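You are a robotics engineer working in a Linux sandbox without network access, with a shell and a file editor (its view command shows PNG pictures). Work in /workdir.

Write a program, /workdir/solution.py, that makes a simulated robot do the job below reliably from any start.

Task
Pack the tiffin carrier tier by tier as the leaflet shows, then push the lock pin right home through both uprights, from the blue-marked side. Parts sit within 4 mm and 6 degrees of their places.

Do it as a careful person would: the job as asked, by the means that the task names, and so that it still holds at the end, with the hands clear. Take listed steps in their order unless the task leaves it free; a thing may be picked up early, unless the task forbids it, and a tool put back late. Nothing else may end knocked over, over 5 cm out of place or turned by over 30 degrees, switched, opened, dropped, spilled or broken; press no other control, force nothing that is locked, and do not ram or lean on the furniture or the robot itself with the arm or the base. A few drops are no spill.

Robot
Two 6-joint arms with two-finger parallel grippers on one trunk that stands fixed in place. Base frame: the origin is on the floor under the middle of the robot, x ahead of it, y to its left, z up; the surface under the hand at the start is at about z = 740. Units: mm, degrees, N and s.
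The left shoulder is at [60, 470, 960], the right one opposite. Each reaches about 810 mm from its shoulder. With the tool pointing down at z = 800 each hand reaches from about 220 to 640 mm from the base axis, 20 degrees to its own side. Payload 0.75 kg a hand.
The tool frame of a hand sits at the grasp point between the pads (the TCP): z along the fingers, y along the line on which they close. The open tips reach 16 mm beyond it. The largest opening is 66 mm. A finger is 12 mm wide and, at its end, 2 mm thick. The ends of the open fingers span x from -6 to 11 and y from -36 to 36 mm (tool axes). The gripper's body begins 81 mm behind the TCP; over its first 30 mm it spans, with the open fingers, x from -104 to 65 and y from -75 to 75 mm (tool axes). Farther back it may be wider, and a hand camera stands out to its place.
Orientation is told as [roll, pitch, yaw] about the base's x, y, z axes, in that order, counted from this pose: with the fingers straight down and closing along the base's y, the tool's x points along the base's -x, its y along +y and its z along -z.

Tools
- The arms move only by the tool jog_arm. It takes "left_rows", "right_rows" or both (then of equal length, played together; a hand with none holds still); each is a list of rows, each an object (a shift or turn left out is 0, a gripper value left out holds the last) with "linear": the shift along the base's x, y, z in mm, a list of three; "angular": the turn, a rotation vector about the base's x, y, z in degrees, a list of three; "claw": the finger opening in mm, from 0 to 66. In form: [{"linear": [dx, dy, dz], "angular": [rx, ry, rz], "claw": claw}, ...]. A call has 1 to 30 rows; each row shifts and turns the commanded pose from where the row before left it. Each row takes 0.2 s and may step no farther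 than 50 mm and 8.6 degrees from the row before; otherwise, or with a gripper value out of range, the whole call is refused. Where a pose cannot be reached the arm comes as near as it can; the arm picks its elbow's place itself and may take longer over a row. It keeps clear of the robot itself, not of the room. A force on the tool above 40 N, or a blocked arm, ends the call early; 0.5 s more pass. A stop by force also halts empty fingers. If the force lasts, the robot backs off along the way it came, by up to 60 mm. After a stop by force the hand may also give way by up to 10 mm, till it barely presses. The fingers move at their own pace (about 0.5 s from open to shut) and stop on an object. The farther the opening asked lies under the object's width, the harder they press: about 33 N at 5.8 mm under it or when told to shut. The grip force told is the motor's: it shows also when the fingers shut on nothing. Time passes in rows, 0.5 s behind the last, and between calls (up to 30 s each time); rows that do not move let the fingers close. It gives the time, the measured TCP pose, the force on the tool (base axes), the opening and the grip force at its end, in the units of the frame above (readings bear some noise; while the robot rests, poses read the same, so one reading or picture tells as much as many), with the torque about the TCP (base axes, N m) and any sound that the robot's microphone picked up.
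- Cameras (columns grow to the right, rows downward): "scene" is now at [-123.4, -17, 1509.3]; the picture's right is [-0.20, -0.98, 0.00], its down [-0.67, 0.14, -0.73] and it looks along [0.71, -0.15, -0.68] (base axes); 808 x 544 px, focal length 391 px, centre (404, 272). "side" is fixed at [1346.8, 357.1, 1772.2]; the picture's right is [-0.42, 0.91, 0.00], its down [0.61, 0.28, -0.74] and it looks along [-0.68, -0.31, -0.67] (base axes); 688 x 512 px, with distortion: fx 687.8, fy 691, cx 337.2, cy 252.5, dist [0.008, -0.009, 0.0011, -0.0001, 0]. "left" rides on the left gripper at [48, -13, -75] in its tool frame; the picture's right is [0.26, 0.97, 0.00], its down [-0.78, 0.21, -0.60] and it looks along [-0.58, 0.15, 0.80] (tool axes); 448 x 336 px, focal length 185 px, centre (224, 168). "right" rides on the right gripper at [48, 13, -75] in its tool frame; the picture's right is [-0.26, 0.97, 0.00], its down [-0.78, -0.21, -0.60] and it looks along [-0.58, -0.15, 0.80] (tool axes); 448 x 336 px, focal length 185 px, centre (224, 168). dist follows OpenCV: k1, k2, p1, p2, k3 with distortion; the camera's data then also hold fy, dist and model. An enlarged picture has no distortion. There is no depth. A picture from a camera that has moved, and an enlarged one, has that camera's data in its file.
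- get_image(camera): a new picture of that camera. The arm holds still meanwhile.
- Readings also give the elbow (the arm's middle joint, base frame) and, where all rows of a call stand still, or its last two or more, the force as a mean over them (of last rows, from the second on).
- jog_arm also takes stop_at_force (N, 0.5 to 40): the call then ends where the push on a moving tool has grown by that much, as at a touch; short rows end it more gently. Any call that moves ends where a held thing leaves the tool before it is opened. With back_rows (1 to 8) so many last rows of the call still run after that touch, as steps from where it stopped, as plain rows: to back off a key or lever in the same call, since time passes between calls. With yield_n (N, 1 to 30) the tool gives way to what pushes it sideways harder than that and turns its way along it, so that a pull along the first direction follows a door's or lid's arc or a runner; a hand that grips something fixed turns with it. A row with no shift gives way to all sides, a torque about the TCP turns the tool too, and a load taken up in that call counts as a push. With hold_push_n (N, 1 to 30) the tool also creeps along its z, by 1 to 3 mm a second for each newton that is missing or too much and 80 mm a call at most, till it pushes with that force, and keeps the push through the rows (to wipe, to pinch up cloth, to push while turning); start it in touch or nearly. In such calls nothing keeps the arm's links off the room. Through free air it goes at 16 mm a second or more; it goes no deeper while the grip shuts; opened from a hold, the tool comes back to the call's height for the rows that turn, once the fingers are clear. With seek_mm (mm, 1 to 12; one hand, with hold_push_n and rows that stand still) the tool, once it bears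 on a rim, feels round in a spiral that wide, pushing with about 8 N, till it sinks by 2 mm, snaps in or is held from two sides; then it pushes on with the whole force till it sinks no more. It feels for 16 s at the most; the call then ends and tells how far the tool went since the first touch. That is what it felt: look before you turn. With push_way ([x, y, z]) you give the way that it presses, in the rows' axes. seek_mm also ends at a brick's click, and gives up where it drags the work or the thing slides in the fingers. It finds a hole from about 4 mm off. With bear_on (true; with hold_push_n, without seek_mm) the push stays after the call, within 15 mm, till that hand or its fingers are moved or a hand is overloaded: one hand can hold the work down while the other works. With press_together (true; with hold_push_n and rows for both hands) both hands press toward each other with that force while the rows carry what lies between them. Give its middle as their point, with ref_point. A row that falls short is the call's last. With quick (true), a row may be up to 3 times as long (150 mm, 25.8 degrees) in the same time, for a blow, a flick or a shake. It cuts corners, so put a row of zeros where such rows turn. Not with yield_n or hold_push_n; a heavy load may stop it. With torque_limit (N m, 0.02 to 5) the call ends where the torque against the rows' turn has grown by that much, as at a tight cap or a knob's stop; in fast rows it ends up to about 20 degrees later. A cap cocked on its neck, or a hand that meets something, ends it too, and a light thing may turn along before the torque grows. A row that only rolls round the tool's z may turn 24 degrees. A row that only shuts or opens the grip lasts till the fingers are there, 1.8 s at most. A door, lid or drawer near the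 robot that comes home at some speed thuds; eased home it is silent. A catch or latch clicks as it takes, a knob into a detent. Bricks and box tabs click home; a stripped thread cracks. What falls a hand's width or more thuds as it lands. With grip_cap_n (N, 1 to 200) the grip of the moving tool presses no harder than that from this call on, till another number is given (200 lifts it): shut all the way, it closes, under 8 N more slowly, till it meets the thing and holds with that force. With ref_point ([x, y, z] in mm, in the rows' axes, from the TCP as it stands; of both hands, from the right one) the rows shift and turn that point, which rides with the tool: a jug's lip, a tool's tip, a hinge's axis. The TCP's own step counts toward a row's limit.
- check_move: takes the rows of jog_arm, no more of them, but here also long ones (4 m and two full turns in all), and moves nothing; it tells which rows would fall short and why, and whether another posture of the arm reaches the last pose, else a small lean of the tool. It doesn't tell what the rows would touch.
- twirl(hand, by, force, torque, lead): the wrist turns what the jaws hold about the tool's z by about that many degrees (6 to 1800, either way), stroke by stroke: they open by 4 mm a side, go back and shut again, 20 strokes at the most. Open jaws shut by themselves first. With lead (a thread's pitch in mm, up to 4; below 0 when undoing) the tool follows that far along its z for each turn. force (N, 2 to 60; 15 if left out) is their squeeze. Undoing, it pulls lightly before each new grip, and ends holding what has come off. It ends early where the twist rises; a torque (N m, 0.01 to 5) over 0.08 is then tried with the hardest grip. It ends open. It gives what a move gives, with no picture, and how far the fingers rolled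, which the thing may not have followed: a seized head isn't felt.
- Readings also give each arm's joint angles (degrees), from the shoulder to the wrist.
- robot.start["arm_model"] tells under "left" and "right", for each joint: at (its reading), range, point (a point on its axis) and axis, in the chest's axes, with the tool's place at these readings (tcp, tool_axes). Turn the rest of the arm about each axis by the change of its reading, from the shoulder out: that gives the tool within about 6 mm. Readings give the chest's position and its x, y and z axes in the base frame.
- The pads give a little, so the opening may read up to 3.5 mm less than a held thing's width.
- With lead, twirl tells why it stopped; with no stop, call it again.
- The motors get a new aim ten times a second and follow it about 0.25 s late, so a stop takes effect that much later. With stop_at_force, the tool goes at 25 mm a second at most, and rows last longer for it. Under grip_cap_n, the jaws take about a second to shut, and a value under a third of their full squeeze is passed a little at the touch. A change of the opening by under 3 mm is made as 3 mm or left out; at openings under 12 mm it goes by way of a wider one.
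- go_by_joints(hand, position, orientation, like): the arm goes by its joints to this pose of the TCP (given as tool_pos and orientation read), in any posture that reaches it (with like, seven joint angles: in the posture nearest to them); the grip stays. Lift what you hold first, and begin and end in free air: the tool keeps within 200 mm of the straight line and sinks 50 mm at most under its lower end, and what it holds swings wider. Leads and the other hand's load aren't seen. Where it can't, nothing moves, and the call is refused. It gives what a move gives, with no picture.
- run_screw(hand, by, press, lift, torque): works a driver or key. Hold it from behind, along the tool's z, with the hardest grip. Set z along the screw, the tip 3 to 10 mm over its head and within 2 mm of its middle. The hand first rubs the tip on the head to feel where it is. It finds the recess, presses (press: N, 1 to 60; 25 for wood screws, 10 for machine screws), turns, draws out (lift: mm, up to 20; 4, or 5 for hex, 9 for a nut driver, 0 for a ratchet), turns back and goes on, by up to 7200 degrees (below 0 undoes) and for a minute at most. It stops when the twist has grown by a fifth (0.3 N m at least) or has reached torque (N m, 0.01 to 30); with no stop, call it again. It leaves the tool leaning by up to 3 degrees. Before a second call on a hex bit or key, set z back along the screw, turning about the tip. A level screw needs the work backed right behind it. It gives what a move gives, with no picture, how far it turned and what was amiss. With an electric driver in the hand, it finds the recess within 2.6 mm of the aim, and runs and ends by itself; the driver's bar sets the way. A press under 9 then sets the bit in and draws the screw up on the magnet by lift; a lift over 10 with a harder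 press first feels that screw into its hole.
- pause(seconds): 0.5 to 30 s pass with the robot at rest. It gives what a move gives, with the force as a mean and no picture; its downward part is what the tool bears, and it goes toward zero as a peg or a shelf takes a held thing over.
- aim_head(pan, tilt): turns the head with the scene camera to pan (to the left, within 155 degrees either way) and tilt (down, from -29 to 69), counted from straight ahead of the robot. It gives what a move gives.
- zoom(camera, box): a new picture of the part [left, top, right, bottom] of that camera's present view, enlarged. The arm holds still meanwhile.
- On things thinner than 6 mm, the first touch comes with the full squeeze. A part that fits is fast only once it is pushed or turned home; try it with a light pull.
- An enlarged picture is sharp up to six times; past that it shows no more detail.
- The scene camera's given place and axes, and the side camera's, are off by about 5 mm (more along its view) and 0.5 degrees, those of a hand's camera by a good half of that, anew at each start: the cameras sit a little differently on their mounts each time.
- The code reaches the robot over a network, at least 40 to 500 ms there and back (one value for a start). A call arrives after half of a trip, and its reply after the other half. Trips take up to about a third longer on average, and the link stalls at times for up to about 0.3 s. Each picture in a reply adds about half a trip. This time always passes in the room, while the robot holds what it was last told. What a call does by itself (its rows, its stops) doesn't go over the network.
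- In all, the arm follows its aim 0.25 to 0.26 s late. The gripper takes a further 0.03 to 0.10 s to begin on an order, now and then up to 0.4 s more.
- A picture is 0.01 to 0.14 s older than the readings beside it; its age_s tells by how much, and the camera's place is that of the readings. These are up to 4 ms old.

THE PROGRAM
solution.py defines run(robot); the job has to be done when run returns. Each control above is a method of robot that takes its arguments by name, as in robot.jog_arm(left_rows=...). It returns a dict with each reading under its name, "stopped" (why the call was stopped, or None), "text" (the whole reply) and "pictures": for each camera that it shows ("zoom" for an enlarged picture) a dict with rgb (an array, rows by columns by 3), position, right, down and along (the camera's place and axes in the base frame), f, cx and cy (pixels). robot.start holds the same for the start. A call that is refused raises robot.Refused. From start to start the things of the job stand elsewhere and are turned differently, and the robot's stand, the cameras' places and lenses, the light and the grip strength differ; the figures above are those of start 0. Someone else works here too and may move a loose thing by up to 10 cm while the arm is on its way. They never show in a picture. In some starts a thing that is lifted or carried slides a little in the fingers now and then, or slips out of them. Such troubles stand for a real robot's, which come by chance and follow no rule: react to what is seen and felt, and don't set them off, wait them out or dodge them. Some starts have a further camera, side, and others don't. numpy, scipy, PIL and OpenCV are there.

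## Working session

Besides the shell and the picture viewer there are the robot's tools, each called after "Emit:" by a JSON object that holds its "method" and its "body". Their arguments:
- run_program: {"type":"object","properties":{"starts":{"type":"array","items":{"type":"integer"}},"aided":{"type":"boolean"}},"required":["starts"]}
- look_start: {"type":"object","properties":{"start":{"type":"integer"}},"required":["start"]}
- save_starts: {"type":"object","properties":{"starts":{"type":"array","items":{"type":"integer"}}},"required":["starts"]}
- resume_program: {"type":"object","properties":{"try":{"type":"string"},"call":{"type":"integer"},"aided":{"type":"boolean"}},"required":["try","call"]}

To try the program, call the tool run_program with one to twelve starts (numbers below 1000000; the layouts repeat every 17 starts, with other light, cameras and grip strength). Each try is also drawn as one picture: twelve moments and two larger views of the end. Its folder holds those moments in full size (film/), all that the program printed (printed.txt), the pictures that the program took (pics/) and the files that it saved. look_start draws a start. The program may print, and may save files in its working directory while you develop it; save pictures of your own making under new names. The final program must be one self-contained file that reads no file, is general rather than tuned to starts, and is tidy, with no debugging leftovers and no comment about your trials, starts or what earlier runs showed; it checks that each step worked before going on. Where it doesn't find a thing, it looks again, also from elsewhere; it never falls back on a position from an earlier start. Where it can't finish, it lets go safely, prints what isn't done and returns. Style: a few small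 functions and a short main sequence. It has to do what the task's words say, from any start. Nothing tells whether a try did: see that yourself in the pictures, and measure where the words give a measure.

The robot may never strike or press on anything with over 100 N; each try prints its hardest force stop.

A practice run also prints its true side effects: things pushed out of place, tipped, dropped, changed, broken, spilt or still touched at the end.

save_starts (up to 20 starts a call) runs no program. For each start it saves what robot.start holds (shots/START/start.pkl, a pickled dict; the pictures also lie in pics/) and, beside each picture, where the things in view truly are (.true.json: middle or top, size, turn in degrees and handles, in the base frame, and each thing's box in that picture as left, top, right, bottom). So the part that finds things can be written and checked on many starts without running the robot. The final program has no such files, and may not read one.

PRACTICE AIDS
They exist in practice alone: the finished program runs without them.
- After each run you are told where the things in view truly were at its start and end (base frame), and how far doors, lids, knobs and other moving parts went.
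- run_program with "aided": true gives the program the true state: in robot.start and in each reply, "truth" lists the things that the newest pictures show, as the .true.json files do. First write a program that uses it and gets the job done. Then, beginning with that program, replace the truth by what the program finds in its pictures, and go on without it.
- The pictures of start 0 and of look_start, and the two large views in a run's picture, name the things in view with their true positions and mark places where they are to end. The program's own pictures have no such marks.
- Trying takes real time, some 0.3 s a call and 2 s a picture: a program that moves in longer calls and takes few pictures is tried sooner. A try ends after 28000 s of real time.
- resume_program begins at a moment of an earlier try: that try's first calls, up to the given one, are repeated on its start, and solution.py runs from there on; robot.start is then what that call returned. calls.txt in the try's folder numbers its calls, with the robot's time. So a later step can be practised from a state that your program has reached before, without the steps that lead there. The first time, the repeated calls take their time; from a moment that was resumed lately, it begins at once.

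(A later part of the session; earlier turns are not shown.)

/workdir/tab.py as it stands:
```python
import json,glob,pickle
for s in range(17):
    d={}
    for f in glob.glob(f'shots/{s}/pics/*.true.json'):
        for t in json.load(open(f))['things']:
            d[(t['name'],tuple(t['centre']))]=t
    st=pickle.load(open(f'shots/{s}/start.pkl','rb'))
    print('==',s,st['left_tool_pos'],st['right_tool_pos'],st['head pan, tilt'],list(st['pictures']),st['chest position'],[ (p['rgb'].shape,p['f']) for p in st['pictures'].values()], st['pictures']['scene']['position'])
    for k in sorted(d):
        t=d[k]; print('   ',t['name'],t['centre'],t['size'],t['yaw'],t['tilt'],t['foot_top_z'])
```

```bash
cd /workdir && cat dev/vis.py && cat dev/ba.py | head -60 && python3 tab.py | head -120
```

```text
import numpy as np, cv2, json, pickle
from scipy.spatial import ConvexHull
from scipy.spatial.transform import Rotation as Rot
np.set_printoptions(precision=2,suppress=True,linewidth=200)
def rv(v): return Rot.from_rotvec(np.asarray(v,float),degrees=True).as_matrix()
def lg(R): return Rot.from_matrix(R).as_rotvec(degrees=True)
def pose(p=(0,0,0),R=np.eye(3)):
    T=np.eye(4); T[:3,:3]=R; T[:3,3]=p; return T
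def rz(a): return rv([0,0,a])
inv=np.linalg.inv
def ap(T,P): return P@T[:3,:3].T+T[:3,3]
def nudge(T,d): return pose(T[:3,3]+d[:3],rv(d[3:])@T[:3,:3])
def campose(p):
    R=np.stack([p['right'],p['down'],p['along']],1); u,_,v=np.linalg.svd(R)
    return pose(p['position'],u@v)
def pix(p,X): return X[...,:2]/X[...,2:]*p['f']+[p['cx'],p['cy']]
def loadpic(f):
    p={k:(np.array(v) if isinstance(v,list) else v) for k,v in json.load(open(f[:-4]+'.json')).items()}
    p['rgb']=cv2.imread(f)[...,::-1].copy(); return p
class Shape:
    def __init__(s): s.P=[];s.T=[];s.r=[];s.V=[];s.name=[]
    def add(s,P,T,r=0,name=''):
        s.P.append(P);s.T.append(np.broadcast_to(T,P.shape));s.r.append(np.full(len(P),r,float));s.name+= [name]*len(P)
    def line(s,a,b,n,r=0,name=''):
        a,b=np.array(a,float),np.array(b,float); t=(np.arange(n)[:,None]+.5)/n
        for k in ((r,-r) if r else (0,)): s.add(a+t*(b-a),(b-a)/np.linalg.norm(b-a),k,name)
    def ring(s,r,z,n,c=(0,0),name=''):
        a=np.arange(n)*2*np.pi/n
        s.add(np.c_[c[0]+r*np.cos(a),c[1]+r*np.sin(a),0*a+z],np.c_[-np.sin(a),np.cos(a),0*a],0,name)
    def solid(s,V): s.V.append(np.array(V,float))
    def box(s,x,y,z): s.solid([(a,b,c) for a in x for b in y for c in z])
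    def cyl(s,r,z0,z1,c=(0,0),n=16): s.solid([(c[0]+r*np.cos(a),c[1]+r*np.sin(a),z) for a in np.arange(n)*2*np.pi/n for z in (z0,z1)])
    def tube(s,r0,r1,z0,z1,n=24):
        for k in range(n): s.solid([(r*np.cos(a),r*np.sin(a),z) for a in np.array([k-.1,k+1.1])*2*np.pi/n for r in (r0+.6,r1) for z in (z0,z1)])
    def done(s,solids=True):
        s.P,s.T,s.r=np.concatenate(s.P),np.concatenate(s.T),np.concatenate(s.r); s.name=np.array(s.name)
        if solids:
            E=[np.unique(ConvexHull(v).equations.round(5),axis=0) for v in s.V]
            s.E=np.concatenate(E).astype(np.float32); s.i=np.cumsum([0]+[len(e) for e in E[:-1]])
        return s
    def points(s,eye):
        v=eye-s.P; v-=s.T*(v*s.T).sum(1,keepdims=True); D=np.linalg.norm(v,axis=1,keepdims=True); v/=D
        k=s.r[:,None]/D
        return s.P+s.r[:,None]*(np.cross(s.T,v)*np.sqrt(np.maximum(0,1-k*k))+v*k)
    def hides(s,P,eye,skin=.35):
        a=(P.astype(np.float32)@s.E[:,:3].T+s.E[:,3]+skin); b=(s.E[:,:3]@eye+s.E[:,3]+skin).astype(np.float32)
        with np.errstate(all='ignore'): t=a/(a-b)
        t0=np.maximum.reduceat(np.where(a>0,np.where(b>0,2,t),0),s.i,1)
        t1=np.minimum.reduceat(np.where((b>0)&(a<=0),t,1),s.i,1)
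        return (t0<t1).any(1)
D0=dict(fR=64,fH=8,fr=58,fr2=58,fF=3,u0=64.5,u1=70.5,uw=10,uT=179,uS=170,ut=4,hz=162,hw=5,hh=5,b0=128,b1=152,
 tR=60,tr=57,tH=48,tF=4,tB=3,dH=20,dw=1.2,l1=76,ly0=12,ly1=15,lz1=42,lz0=33,
 bR=55,bc=3,bH=22,bL=20,bk=26,kr=7,kH=34,kc=1,pR=21,pH=22,pL=19.5,
 lR=60,lH=9,lk=11,lT=26,lK=11,lc=1.5,sr=3,hr=12,hL=26,hc=3,tl=6,tp=1.5,bB=5,pB=4,pr=20.5)
def frame(d):
    s=Shape(); s.ring(d['fR'],d['fH'],60,name='fo'); s.ring(d['fR'],0,60,name='fb'); s.ring(d['fr'],d['fH'],60,name='fi'); s.ring(d['fr2'],d['fF'],60,name='ff')
    s.cyl(d['fR'],0,d['fF'],n=24); s.tube(d['fr'],d['fR'],0,d['fH'])
    for k in (1,-1):
        for x in (k*d['u0'],k*d['u1']):
            for j in (1,-1):
                s.line((x,j*d['uw'],10),(x,j*d['uw'],d['uS']),32,name='u')
                s.line((x,j*d['uw'],d['uS']),(x,j*d['ut'],d['uT']),4,name='us')
                s.line((x,j*d['hw'],d['hz']-d['hh']),(x,j*d['hw'],d['hz']+d['hh']),4,name='h')
                s.line((x,-d['hw'],d['hz']+j*d['hh']),(x,d['hw'],d['hz']+j*d['hh']),4,name='h')
            s.line((x,-d['ut'],d['uT']),(x,d['ut'],d['uT']),3,name='ut')
            if k>0:
                for z in (d['b0'],d['b1']): s.line((x,-d['uw'],z),(x,d['uw'],z),6,name='b')
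        for j in (1,-1):
            s.line((k*d['u0'],j*d['ut'],d['uT']),(k*d['u1'],j*d['ut'],d['uT']),2,name='ut')
            s.box((k*d['u0'],k*d['u1']),(j*d['hw'],j*d['uw']),(d['hz']-8,d['hz']+7))
        s.box((k*d['u0'],k*d['u1']),(-d['uw'],d['uw']),(0,d['hz']-d['hh']))
        s.solid([(k*x,j*y,z) for x in (d['u0'],d['u1']) for j in (1,-1) for y,z in ((d['uw'],d['hz']+d['hh']),(d['uw'],d['uS']),(d['ut'],d['uT']))])
    return s
def tier(d,cross=False):
    s=Shape(); s.ring(d['tR'],d['tH'],72,name='to'); s.ring(d['tr'],d['tH'],72,name='ti'); s.ring(d['tR'],d['tB'],60,name='tb'); s.ring(d['tr'],d['tF'],60,name='tf')
    s.line((0,0,d['tB']),(0,0,d['tH']),8,d['tR'],name='tl')
    s.cyl(d['tr'],0,d['tF'],n=24); s.tube(d['tr'],d['tR'],d['tB'],d['tH'])
    for j in (1,-1):
        s.line((-56,j*d['dw'],d['dH']),(56,j*d['dw'],d['dH']),20,name='d')
        if cross: s.line((j*d['dw'],-56,d['dH']),(j*d['dw'],56,d['dH']),20,name='d')
        for k in (1,-1):
            for y in (d['ly0'],d['ly1']):
                s.line((k*60,j*y,d['lz1']),(k*d['l1'],j*y,d['lz1']),5,name='l')
            s.line((k*60,j*d['ly1'],d['lz0']),(k*d['l1'],j*d['ly1'],d['lz0']),5,name='lb')
            s.line((k*d['l1'],j*d['ly0'],d['lz1']),(k*d['l1'],j*d['ly1'],d['lz1']),1,name='le')
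            s.line((k*d['l1'],j*d['ly1'],d['lz0']),(k*d['l1'],j*d['ly1'],d['lz1']),3,name='le')
            s.box((k*58,k*d['l1']),(j*d['ly0'],j*d['ly1']),(d['lz0'],d['lz1']))
    s.box((-57,57),(-d['dw'],d['dw']),(0,d['dH']))
    if cross: s.box((-d['dw'],d['dw']),(-57,57),(0,d['dH']))
    return s
def knob(s,d,c,z0):
    s.ring(d['kr']-d['kc'],d['kH'],16,c,name='kt'); s.ring(d['kr'],d['kH']-d['kc'],16,c,name='kc'); s.ring(d['kr'],z0,12,c,name='kb')
    s.line((*c,z0),(*c,d['kH']-d['kc']),4,d['kr'],name='kl'); s.cyl(d['kr'],z0,d['kH']-d['kc'],c)
def box(d):
    s=Shape(); a0=np.arcsin(d['bc']/d['bR']); a=np.linspace(a0,np.pi-a0,13); V=np.c_[np.cos(a),np.sin(a)]*d['bR']
    for z,nm in ((d['bH'],'bt'),(d['bL'],'bl'),(d['bB'],'bb')):
        for i in range(13): s.line((*V[i-1],z),(*V[i],z),4 if i else 24,name=nm)
    s.solid([(*v,z) for v in V for z in (d['bB'],d['bH'])]); knob(s,d,(0,d['bk']),d['bH']); return s
def pot(d):
    s=Shape(); s.ring(d['pR'],d['pH'],48,name='pt'); s.ring(d['pR'],d['pL'],48,name='pl'); s.ring(d['pr'],d['pB'],24,name='pb'); s.line((0,0,5),(0,0,d['pL']),5,d['pr'],name='ps')
    s.cyl(d['pr'],4,d['pL'],n=24); s.cyl(d['pR'],d['pL'],d['pH'],n=24); knob(s,d,(0,0),d['pH']); return s
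def lid(d):
    s=Shape(); s.ring(d['lR'],d['lH'],90,name='lo'); s.ring(d['lk']-d['lc'],d['lT'],24,name='lt'); s.ring(d['lk'],d['lT']-d['lc'],24,name='lc'); s.ring(d['lk'],d['lK'],24,name='lb')
    s.line((0,0,d['lK']),(0,0,d['lT']-d['lc']),5,d['lk'],name='ll'); s.cyl(d['lk'],0,d['lT']-d['lc']); s.cyl(d['lR'],d['lH']-2,d['lH'],n=24); return s
def pin(d):
    s=Shape(); L=d['hL']
    s.line((0,0,L),(0,0,182-d['tl']),40,d['sr'],name='s'); s.line((0,0,d['hc']),(0,0,L-d['hc']),8,d['hr'],name='hl')
    s.ring(d['hr']-d['hc'],0,24,name='h0'); s.ring(d['hr']-d['hc'],L,24,name='h1'); s.ring(d['tp'],182,8,name='tp')
    s.solid([(r*np.cos(a),r*np.sin(a),z) for a in np.arange(16)*np.pi/8 for r,z in ((d['hr']-d['hc'],0),(d['hr'],d['hc']),(d['hr'],L-d['hc']),(d['hr']-d['hc'],L))]); s.cyl(d['sr'],L,178,n=8)
    return s
def finger(j,w):
    s=Shape(); s.line((0,0,0),(1,0,0),1)
    s.solid([(x*k,j*(w/2+y),z) for k in (1,-1) for x,z,ys in ((7,18,(-2,4)),(31,-48,(2,29)),(31,-60,(2,29)),(22,-75,(2,29))) for y in ys])
    return s.done()
MK={'tiffin frame':frame,'green tier':tier,'red tier':tier,'yellow tier':lambda d:tier(d,True),'rice box':box,'curry box':box,'chutney pot':pot,'tiffin lid':lid,'lock pin':pin}
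def truepose(t):
    c=np.array(t['centre'],float); R=rz(t['yaw']); n=t['name']
    if n=='lock pin':
        R=rz(90)@rv([0,90,0]); return pose(c-R[:,2]*91,R)
    c[2]=t['foot_top_z'][0]
    if 'box' in n: c-=R[:,1]*29
    return pose(c,R)
MIX=np.array([[1/3,1/3,1/3],[.9,-.9,0],[.45,.45,-.9]],np.float32).T
def prep(p):
    if 'gx' in p: return p
    img=cv2.GaussianBlur(p['rgb'].astype(np.float32),(0,0),1.0)@MIX
    lev=(cv2.GaussianBlur(img[...,0],(0,0),5)+.3*img[...,0].mean())[...,None]
    p['gx']=cv2.Sobel(img,-1,1,0)/8/lev; p['gy']=cv2.Sobel(img,-1,0,1)/8/lev
    return p
def view(p,C,items,occ=(),margin=3):
    """visible samples: world points, tangents, (item, index)"""
    out=[]; eye=C[:3,3]; H,W=p['rgb'].shape[:2]
    for k,(s,T) in enumerate(items):
        P=ap(T,s.points(ap(inv(T),eye))); X=ap(inv(C),P); u=pix(p,X)
        ok=np.flatnonzero((X[:,2]>10)&(u>margin).all(1)&(u<[W-margin,H-margin]).all(1))
        for s2,T2 in list(items)+list(occ):
            if len(ok): ok=ok[~s2.hides(ap(inv(T2),P[ok]),ap(inv(T2),eye))]
        out.append((P[ok],s.T[ok]@T[:3,:3].T,np.c_[np.full(len(ok),k),ok]))
    return [np.concatenate(o) for o in zip(*out)]
def normals(p,C,P,T):
    u=pix(p,ap(inv(C),P)); t=pix(p,ap(inv(C),P+T*.1))-u; t/=np.linalg.norm(t,axis=1,keepdims=True)+1e-9
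    return u,np.c_[-t[:,1],t[:,0]]
def profile(p,u,n,K):
    t=np.c_[n[:,1],-n[:,0]]; o=np.arange(-K,K+1); g=0
    for a in (-2,0,2):
        m=(u[:,None]+a*t[:,None]+o[:,None]*n[:,None]-.5).astype(np.float32)
        g=g+cv2.remap(p['gx'],m,None,cv2.INTER_LINEAR)*n[:,None,:1]+cv2.remap(p['gy'],m,None,cv2.INTER_LINEAR)*n[:,None,1:]
    return np.linalg.norm(g/3,axis=2)
def match(p,u,n,sig):
    K=int(2.5*sig+2); g=profile(p,u,n,K)
    a,b,c=g[:,:-2],g[:,1:-1],g[:,2:]
    off=np.arange(-K+1,K)+np.clip(.5*(a-c)/(a-2*b+c-1e-9),-.5,.5)
    w=((b>=a)&(b>c))*b*b/(b*b+.02**2)*np.exp(-.5*(off/sig)**2)
    k=w.argmax(1); i=np.arange(len(u))
    return off[i,k],w[i,k]
def maps(p,sig):
    if ('m',sig) not in p:
        M=[]
        for a in np.arange(8)*np.pi/8:
            g=np.linalg.norm(p['gx']*np.float32(np.cos(a))+p['gy']*np.float32(np.sin(a)),axis=2); M.append(g)
        M=np.array(M); top=M.max(0); M=(M/(top+1e-6))**8*top**2/(top**2+.025**2)
        p['m',sig]=np.array([cv2.GaussianBlur(m,(0,0),sig)-cv2.GaussianBlur(m,(0,0),sig*3)*.5 for m in M])
    return p['m',sig]
def cem(p,C,P,T,mid,L,rng,M=1500,sigs=(8,5,3,2)):
    """search a rigid motion of the points about mid; L: 6x6 root of the prior"""
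    H,W=p['rgb'].shape[:2]; _,n=normals(p,C,P,T); b=(np.round(np.arctan2(n[:,1],n[:,0])/np.pi*8).astype(int))%8
    mu=np.zeros(6); S=np.eye(6)
    for sig in np.repeat(sigs,2):
        z=rng.multivariate_normal(mu,S,M); d=z@L.T
        X=(P-mid)@rv(d[:,3:]).transpose(0,2,1)+(mid+d[:,:3]-C[:3,3])[:,None]
        u=pix(p,X@C[:3,:3]).astype(int)
        sc=maps(p,float(sig))[b,u[...,1].clip(0,H-1),u[...,0].clip(0,W-1)].mean(1)
        sc=sc-.004*sc.max()*(z*z).sum(1)
        e=z[np.argsort(-sc)[:M//30]]; mu=e.mean(0); S=np.cov(e.T)*1.5+1e-6*np.eye(6)
    return mu@L.T
def draw(p,C,items,occ=(),scale=2,f=None):
    im=p['rgb'].astype(float); im=(np.clip(im/np.percentile(im,98),0,1)**.8*255).astype(np.uint8)
    im=cv2.resize(im,None,fx=scale,fy=scale,interpolation=cv2.INTER_CUBIC)
    P,T,_=view(p,C,items,occ)
    if len(P):
        for u in pix(p,ap(inv(C),P))*scale-.5: cv2.circle(im,tuple(int(v) for v in np.round(u*16)),18,(255,0,255),-1,cv2.LINE_AA,4)
    if f: cv2.imwrite(f,im[...,::-1])
    return im
def tile(ims,cols,f):
    h=max(i.shape[0] for i in ims); w=max(i.shape[1] for i in ims)
    W=np.zeros((h*((len(ims)+cols-1)//cols),w*cols,3),np.uint8)
    for k,i in enumerate(ims): W[k//cols*h:k//cols*h+i.shape[0],k%cols*w:k%cols*w+i.shape[1]]=i
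    cv2.imwrite(f,W[...,::-1])
import sys; sys.path.insert(0,'dev')
from vis import *
import glob,os
TR=[t for t in json.load(open('shots/0/pics/000_scene.true.json'))['things'] if t['name'] in MK]
D=dict(D0,u0=66.5,u1=70.5,uw=9,hz=164,hw=4.5,hh=4.5,uS=171,b0=135,b1=157,lk=12,lH=6,lK=9,lc=1,tB=5,tF=4,tr=57.7,fH=6,fr=60,fr2=57,lz1=40,lz0=29,ly1=14.5,bc=2.6,bL=19,pL=19)
CAM={'right':pose([48,13,-75],np.array([[-.26,.97,0],[-.78,-.21,-.6],[-.58,-.15,.8]]).T),'left':pose([48,-13,-75],np.array([[.26,.97,0],[-.78,.21,-.6],[-.58,.15,.8]]).T)}
for c in CAM.values():
    u,_,v=np.linalg.svd(c[:3,:3]); c[:3,:3]=u@v
def build(D,solids=True):
    S={n:f(D).done(solids) for n,f in MK.items()}; return S
FING=[finger(1,66),finger(-1,66)]
def camfit(ps,C,items,h,sigs=(4,3,2,1.5,1.5)):
    for sig in sigs:
        A=np.diag(1/np.array([10,10,10,3,3,3.])**2); b=np.zeros(6); sc=[]
        for p in ps:
            occ=[(f,C@inv(CAM[h])) for f in FING] if h else []
            P,T,_=view(p,C,items,occ)
            if not len(P): continue
            u,n=normals(p,C,P,T); o,w=match(p,u,n,sig*(1 if p is ps[0] else 1.5))
            J=np.stack([((pix(p,ap(inv(nudge(C,e*.01)),P))-u)*n).sum(1)*100 for e in np.eye(6)],1)
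            A+=J.T@(J*w[:,None]); b+=J.T@(w*o); sc.append(w.mean())
        C=nudge(C,np.linalg.solve(A,b))
    return C,sc
if __name__=='__main__':
    S=build(D); poses=[truepose(t) for t in TR]; items=[(S[t['name']],T) for t,T in zip(TR,poses)]
    G=[]
    ps=[prep(loadpic('runs/003_start0/pics/%03d_zoom.png'%k)) for k in (16,8,9,10,12,13,14,15)]
    C=campose(ps[0]); C=nudge(C,np.array([3,-3,8,0,0,0.]))
    P,T,_=view(ps[0],C,items); d=cem(ps[0],C,P,T,P.mean(0),np.diag([8,8,8,.3,.3,.3]),np.random.default_rng(0))
    C=inv(nudge(pose(P.mean(0)),d)@inv(pose(P.mean(0))))@C
    C,_=camfit(ps[:1],C,items,None); C,sc=camfit(ps,C,items,None,(10,8,6,4,3,2,2)); G.append([ps,C,None]); print(C[:3,3]-ps[0]['position'],lg(C[:3,:3]@campose(ps[0])[:3,:3].T),sc)
    for run in ('007','009'):
        F=sorted(glob.glob(f'runs/{run}_start0/pics/*.png'))
        for f,g in zip(F,F[1:]):
            if g.endswith('zoom.png') and '000' not in os.path.basename(f):
                h='left' if 'left' in f else 'right'; ps=[prep(loadpic(f)),prep(loadpic(g))]; C0=campose(ps[0]); best=None
                occ=[(x,C0@inv(CAM[h])) for x in FING]
                P,T,_=view(ps[0],C0,items,occ)
                mid=ap(C0@inv(CAM[h]),np.array([0,0,-60.]))
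                for seed in range(3):
                    d=cem(ps[0],C0,P,T,mid,np.diag([7,7,7,2.5,2.5,2.5]),np.random.default_rng(seed),sigs=(5,3,2,1.5))
                    C=inv(nudge(pose(mid),d)@inv(pose(mid)))@C0
                    C,_=camfit(ps[:1],C,items,h,(2,1.5,1)); C,sc=camfit(ps,C,items,h)
                    if best is None or sum(sc)>sum(best[1]): best=C,sc
                C,sc=best; G.append([ps,C,h]); E=inv(C0@inv(CAM[h]))@C@inv(CAM[h])
                print(f[5:],E[:3,3],lg(E[:3,:3]),np.array(sc))
    for g in G:
        for p in g[0]:
            for k in [k for k in p if isinstance(k,tuple)]: del p[k]
    pickle.dump((G,poses,D),open('/tmp/ba.pkl','wb'))
== 0 [283.3, 58.0, 1057.6] [393.4, -315.1, 1040.0] [-11.5, 43.2] ['scene', 'right', 'left', 'side'] [0.1, -0.0, 959.9] [((544, 808, 3), 390.6), ((336, 448, 3), 184.8), ((336, 448, 3), 184.8), ((512, 688, 3), 687.8)] [-123.4  -17.  1509.3]
    chutney pot [352.0, -58.0, 757.0] [42.0, 42.0, 34.0] 2.0 0 [740.0, 774.0]
    chutney pot [354.0, -163.0, 757.0] [42.0, 42.0, 34.0] -118.0 0 [740.0, 774.0]
    chutney pot [427.0, -406.0, 766.0] [42.0, 42.0, 34.0] -90.0 0 [749.0, 783.0]
    chutney pot [429.0, -345.0, 766.0] [42.0, 42.0, 34.0] 83.0 0 [749.0, 783.0]
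    curry box [504.0, -439.0, 766.0] [110.0, 52.0, 34.0] -90.0 0 [749.0, 783.0]
    curry box [548.0, -328.0, 766.0] [110.0, 52.0, 34.0] 169.0 0 [749.0, 783.0]
    green tier [397.0, 118.0, 773.0] [152.0, 120.0, 48.0] 47.0 0 [749.0, 797.0]
    lock pin [363.0, -372.0, 761.0] [24.0, 24.0, 182.0] 93.0 90 [749.0, 773.0]
    pot board [475.0, -370.0, 750.0] [270.0, 280.0, 21.0] -90.0 0 [740.0, 761.0]
    red tier [538.0, 269.0, 773.0] [152.0, 120.0, 48.0] 47.0 0 [749.0, 797.0]
    rice box [398.0, -572.0, 757.0] [110.0, 52.0, 34.0] -169.0 0 [740.0, 774.0]
    rice box [584.0, -439.0, 766.0] [110.0, 52.0, 34.0] -90.0 0 [749.0, 783.0]
    tier board [468.0, 194.0, 744.0] [280.0, 280.0, 9.0] -88.0 0 [740.0, 749.0]
    tiffin frame [528.0, -103.0, 829.0] [141.0, 128.0, 179.0] -121.0 0 [740.0, 919.0]
    tiffin lid [609.0, 77.0, 762.0] [120.0, 121.0, 26.0] -172.0 0 [749.0, 775.0]
    yellow tier [392.0, 264.0, 773.0] [152.0, 120.0, 48.0] -43.0 0 [749.0, 797.0]
== 1 [330.8, 126.1, 1031.9] [273.7, -91.4, 1057.4] [-1.8, 51.9] ['scene', 'right', 'left', 'side'] [0.0, -0.1, 959.8] [((544, 808, 3), 412.6), ((336, 448, 3), 184.8), ((336, 448, 3), 184.8), ((512, 688, 3), 687.8)] [-129.7   -2.3 1496.9]
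    chutney pot [477.0, -306.0, 766.0] [42.0, 42.0, 34.0] -90.0 0 [749.0, 783.0]
    chutney pot [477.0, -234.0, 766.0] [42.0, 42.0, 34.0] -90.0 0 [749.0, 783.0]
    chutney pot [525.0, -484.0, 757.0] [42.0, 42.0, 34.0] -173.0 0 [740.0, 774.0]
    chutney pot [677.0, -289.0, 763.0] [42.0, 42.0, 34.0] 92.0 21 [739.0, 787.0]
    curry box [554.0, -339.0, 766.0] [110.0, 52.0, 34.0] -90.0 0 [749.0, 783.0]
    curry box [554.0, -201.0, 766.0] [110.0, 52.0, 34.0] -90.0 0 [749.0, 783.0]
    green tier [461.0, 228.0, 773.0] [152.0, 120.0, 48.0] 48.0 0 [749.0, 797.0]
    lock pin [413.0, -272.0, 761.0] [24.0, 24.0, 182.0] 91.0 90 [749.0, 773.0]
    pot board [525.0, -270.0, 750.0] [270.0, 280.0, 21.0] -90.0 0 [740.0, 761.0]
    red tier [600.0, 380.0, 773.0] [152.0, 120.0, 48.0] 48.0 0 [749.0, 797.0]
    rice box [667.0, -165.0, 766.0] [110.0, 52.0, 34.0] 72.0 14 [739.0, 793.0]
    rice box [675.0, -396.0, 764.0] [110.0, 52.0, 34.0] -34.0 12 [735.0, 794.0]
    tier board [531.0, 304.0, 744.0] [280.0, 280.0, 9.0] -87.0 0 [740.0, 749.0]
    tiffin frame [535.0, 14.0, 829.0] [141.0, 128.0, 179.0] -37.0 0 [740.0, 919.0]
    tiffin lid [607.0, 234.0, 762.0] [120.0, 121.0, 26.0] -87.0 0 [749.0, 775.0]
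    yellow tier [455.0, 373.0, 773.0] [152.0, 120.0, 48.0] -42.0 0 [749.0, 797.0]
== 2 [346.7, 62.5, 964.0] [304.2, -180.6, 1086.7] [3.7, 55.5] ['scene', 'right', 'left', 'side'] [0.1, -0.0, 960.1] [((544, 808, 3), 355.7), ((336, 448, 3), 184.8), ((336, 448, 3), 184.8), ((512, 688, 3), 417.6)] [-133.6    4.8 1492.1]
    chutney pot [349.0, -90.0, 757.0] [42.0, 42.0, 34.0] -45.0 0 [740.0, 774.0]
    chutney pot [425.0, -297.0, 766.0] [42.0, 42.0, 34.0] -87.0 0 [749.0, 783.0]
    chutney pot [429.0, -368.0, 766.0] [42.0, 42.0, 34.0] -87.0 0 [749.0, 783.0]
    chutney pot [623.0, -147.0, 757.0] [42.0, 42.0, 34.0] 97.0 0 [740.0, 774.0]
    curry box [395.0, -506.0, 761.0] [110.0, 52.0, 34.0] -155.0 8 [737.0, 785.0]
    curry box [500.0, -259.0, 766.0] [110.0, 52.0, 34.0] -87.0 0 [749.0, 783.0]
    green tier [419.0, 157.0, 773.0] [152.0, 120.0, 48.0] 161.0 0 [749.0, 797.0]
    lock pin [363.0, -338.0, 761.0] [24.0, 24.0, 182.0] 95.0 90 [749.0, 773.0]
    pot board [475.0, -330.0, 750.0] [270.0, 280.0, 21.0] -87.0 0 [740.0, 761.0]
    red tier [624.0, 279.0, 772.0] [152.0, 120.0, 48.0] 173.0 9 [736.0, 808.0]
    rice box [580.0, -254.0, 766.0] [110.0, 52.0, 34.0] -87.0 0 [749.0, 784.0]
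    rice box [651.0, -510.0, 757.0] [110.0, 52.0, 34.0] 26.0 0 [740.0, 774.0]
    tier board [471.0, 234.0, 744.0] [280.0, 280.0, 9.0] -97.0 0 [740.0, 749.0]
    tiffin frame [487.0, -76.0, 829.0] [141.0, 128.0, 179.0] -170.0 0 [740.0, 919.0]
    tiffin lid [590.0, 140.0, 762.0] [120.0, 121.0, 26.0] -90.0 0 [749.0, 775.0]
    yellow tier [397.0, 417.0, 770.0] [152.0, 120.0, 48.0] 0.0 6 [738.0, 801.0]
== 3 [345.0, 79.1, 1032.1] [305.8, -177.9, 1084.4] [-5.5, 43.5] ['scene', 'right', 'left', 'side'] [-0.1, -0.2, 960.1] [((544, 808, 3), 387.0), ((336, 448, 3), 184.8), ((336, 448, 3), 184.8), ((512, 688, 3), 687.8)] [-122.3   -8.2 1508.8]
    chutney pot [427.0, -284.0, 766.0] [42.0, 42.0, 34.0] -90.0 0 [749.0, 783.0]
    chutney pot [440.0, -344.0, 766.0] [42.0, 42.0, 34.0] -2.0 0 [749.0, 783.0]
    chutney pot [631.0, -324.0, 762.0] [42.0, 42.0, 34.0] -22.0 17 [738.0, 787.0]
    chutney pot [665.0, -219.0, 757.0] [42.0, 42.0, 34.0] 62.0 0 [740.0, 774.0]
    curry box [464.0, -516.0, 757.0] [110.0, 52.0, 34.0] -28.0 0 [740.0, 775.0]
    curry box [504.0, -251.0, 766.0] [110.0, 52.0, 34.0] -90.0 0 [749.0, 783.0]
    green tier [452.0, 177.0, 773.0] [152.0, 120.0, 48.0] 47.0 0 [749.0, 797.0]
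    lock pin [363.0, -322.0, 761.0] [24.0, 24.0, 182.0] 91.0 90 [749.0, 773.0]
    pot board [475.0, -320.0, 750.0] [270.0, 280.0, 21.0] -90.0 0 [740.0, 761.0]
    red tier [592.0, 329.0, 773.0] [152.0, 120.0, 48.0] 47.0 0 [749.0, 797.0]
    rice box [634.0, -54.0, 757.0] [110.0, 52.0, 34.0] 85.0 0 [740.0, 774.0]
    rice box [655.0, -413.0, 762.0] [110.0, 52.0, 34.0] -174.0 6 [739.0, 786.0]
    tier board [522.0, 253.0, 744.0] [280.0, 280.0, 9.0] -88.0 0 [740.0, 749.0]
    tiffin frame [490.0, -77.0, 829.0] [141.0, 128.0, 179.0] 11.0 0 [740.0, 919.0]
    tiffin lid [598.0, 182.0, 762.0] [120.0, 121.0, 26.0] -88.0 0 [749.0, 775.0]
    yellow tier [446.0, 323.0, 773.0] [152.0, 120.0, 48.0] -43.0 0 [749.0, 797.0]
== 4 [342.7, 239.9, 1020.3] [284.2, -49.9, 1044.1] [1.3, 53.1] ['scene', 'right', 'left', 'side'] [0.0, 0.1, 960.0] [((544, 808, 3), 323.2), ((336, 448, 3), 184.8), ((336, 448, 3), 184.8), ((512, 688, 3), 587.3)] [-130.9    1.7 1495.2]
    chutney pot [283.0, 15.0, 757.0] [42.0, 42.0, 34.0] -102.0 0 [740.0, 774.0]
    chutney pot [367.0, -111.0, 766.0] [42.0, 42.0, 34.0] -137.0 0 [749.0, 783.0]
    chutney pot [399.0, -209.0, 766.0] [42.0, 42.0, 34.0] 36.0 0 [749.0, 783.0]
    chutney pot [666.0, -265.0, 757.0] [42.0, 42.0, 34.0] 12.0 0 [740.0, 774.0]
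    curry box [370.0, -391.0, 757.0] [110.0, 52.0, 34.0] -166.0 0 [740.0, 774.0]
    curry box [454.0, -101.0, 766.0] [110.0, 52.0, 34.0] -90.0 0 [749.0, 784.0]
    green tier [304.0, 262.0, 772.0] [152.0, 120.0, 48.0] -85.0 9 [736.0, 808.0]
    lock pin [313.0, -172.0, 761.0] [24.0, 24.0, 182.0] 92.0 90 [749.0, 773.0]
    pot board [425.0, -170.0, 750.0] [270.0, 280.0, 21.0] -90.0 0 [740.0, 761.0]
    red tier [498.0, 483.0, 773.0] [152.0, 120.0, 48.0] 45.0 0 [749.0, 797.0]
    rice box [531.0, -347.0, 761.0] [110.0, 52.0, 34.0] -123.0 7 [737.0, 786.0]
    rice box [581.0, 95.0, 757.0] [110.0, 52.0, 34.0] 94.0 0 [740.0, 774.0]
    tier board [425.0, 410.0, 744.0] [280.0, 280.0, 9.0] -90.0 0 [740.0, 749.0]
    tiffin frame [405.0, 74.0, 829.0] [141.0, 128.0, 179.0] -103.0 0 [740.0, 919.0]
    tiffin lid [498.0, 337.0, 762.0] [120.0, 121.0, 26.0] -90.0 0 [749.0, 775.0]
    yellow tier [352.0, 483.0, 773.0] [152.0, 120.0, 48.0] -45.0 0 [749.0, 797.0]
== 5 [306.8, 178.0, 1069.9] [337.8, -100.2, 999.7] [0.7, 54.5] ['scene', 'right', 'left', 'side'] [-0.0, -0.0, 959.9] [((544, 808, 3), 336.0), ((336, 448, 3), 184.8), ((336, 448, 3), 184.8), ((512, 688, 3), 544.8)] [-1.3240e+02  9.0000e-01  1.4934e+03]
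    chutney pot [316.0, -75.0, 757.0] [42.0, 42.0, 34.0] -37.0 0 [740.0, 774.0]
    chutney pot [435.0, -169.0, 766.0] [42.0, 42.0, 34.0] -88.0 0 [749.0, 783.0]
    chutney pot [437.0, -241.0, 766.0] [42.0, 42.0, 34.0] -88.0 0 [749.0, 783.0]
    chutney pot [490.0, -448.0, 757.0] [42.0, 42.0, 34.0] 171.0 0 [740.0, 774.0]
    curry box [512.0, -133.0, 766.0] [110.0, 52.0, 34.0] -89.0 0 [749.0, 784.0]
    curry box [528.0, -328.0, 766.0] [110.0, 52.0, 34.0] 66.0 0 [749.0, 783.0]
    green tier [360.0, 295.0, 773.0] [152.0, 120.0, 48.0] 42.0 0 [749.0, 797.0]
    lock pin [372.0, -208.0, 761.0] [24.0, 24.0, 182.0] 94.0 90 [749.0, 773.0]
    pot board [484.0, -203.0, 750.0] [270.0, 280.0, 21.0] -88.0 0 [740.0, 761.0]
    red tier [514.0, 432.0, 773.0] [152.0, 120.0, 48.0] 42.0 0 [749.0, 797.0]
    rice box [623.0, 105.0, 757.0] [110.0, 52.0, 34.0] -74.0 0 [740.0, 774.0]
    rice box [689.0, -343.0, 757.0] [110.0, 52.0, 34.0] 141.0 0 [740.0, 774.0]
    tier board [437.0, 363.0, 744.0] [280.0, 280.0, 9.0] -93.0 0 [740.0, 749.0]
    tiffin frame [457.0, 74.0, 829.0] [141.0, 128.0, 179.0] -19.0 0 [740.0, 919.0]
    tiffin lid [506.0, 286.0, 762.0] [120.0, 121.0, 26.0] -93.0 0 [749.0, 775.0]
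    yellow tier [368.0, 440.0, 773.0] [152.0, 120.0, 48.0] -48.0 0 [749.0, 797.0]
== 6 [372.4, 190.2, 995.2] [392.9, -137.1, 964.1] [10.4, 53.1] ['scene', 'right', 'left', 'side'] [-0.2, 0.0, 960.0] [((544, 808, 3), 387.3), ((336, 448, 3), 184.8), ((336, 448, 3), 184.8), ((512, 688, 3), 557.2)] [-132.    13.8 1495.2]
    chutney pot [346.0, -71.0, 762.0] [42.0, 42.0, 34.0] 166.0 18 [738.0, 787.0]
    chutney pot [377.0, -256.0, 766.0] [42.0, 42.0, 34.0] -90.0 0 [749.0, 783.0]
    chutney pot [377.0, -184.0, 766.0] [42.0, 42.0, 34.0] -90.0 0 [749.0, 783.0]
    chutney pot [403.0, -426.0, 757.0] [42.0, 42.0, 34.0] 97.0 0 [740.0, 774.0]
    curry box [454.0, -151.0, 766.0] [110.0, 52.0, 34.0] -90.0 0 [749.0, 783.0]
    curry box [508.0, -393.0, 763.0] [110.0, 52.0, 34.0] 84.0 6 [740.0, 785.0]
    green tier [347.0, 286.0, 773.0] [152.0, 120.0, 48.0] 42.0 0 [749.0, 797.0]
    lock pin [313.0, -222.0, 761.0] [24.0, 24.0, 182.0] 93.0 90 [749.0, 773.0]
    pot board [425.0, -220.0, 750.0] [270.0, 280.0, 21.0] -90.0 0 [740.0, 761.0]
    red tier [501.0, 423.0, 773.0] [152.0, 120.0, 48.0] 42.0 0 [749.0, 797.0]
    rice box [534.0, -151.0, 766.0] [110.0, 52.0, 34.0] -90.0 0 [749.0, 783.0]
    rice box [636.0, -326.0, 757.0] [110.0, 52.0, 34.0] 0.0 0 [740.0, 774.0]
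    tier board [424.0, 354.0, 744.0] [280.0, 280.0, 9.0] -93.0 0 [740.0, 749.0]
    tiffin frame [512.0, 30.0, 829.0] [141.0, 128.0, 179.0] 62.0 0 [740.0, 919.0]
    tiffin lid [542.0, 215.0, 762.0] [120.0, 121.0, 26.0] -107.0 0 [749.0, 775.0]
    yellow tier [355.0, 431.0, 773.0] [152.0, 120.0, 48.0] -48.0 0 [749.0, 797.0]
== 7 [269.6, 106.2, 1061.2] [323.1, -144.5, 1056.6] [4.9, 42.2] ['scene', 'right', 'left', 'side'] [0.1, -0.1, 960.2] [((544, 808, 3), 322.9), ((336, 448, 3), 184.8), ((336, 448, 3), 184.8), ((512, 688, 3), 458.8)] [-121.3    7.3 1510.6]Traceback (most recent call last):
  File "/workdir/tab.py", line 10, in <module>
    t=d[k]; print('   ',t['name'],t['centre'],t['size'],t['yaw'],t['tilt'],t['foot_top_z'])
            ~~~~~^^^^^^^^^^^^^^^^^^^^^^^^^^^^^^^^^^^^^^^^^^^^^^^^^^^^^^^^^^^^^^^^^^^^^^^^^^
BrokenPipeError: [Errno 32] Broken pipe
```

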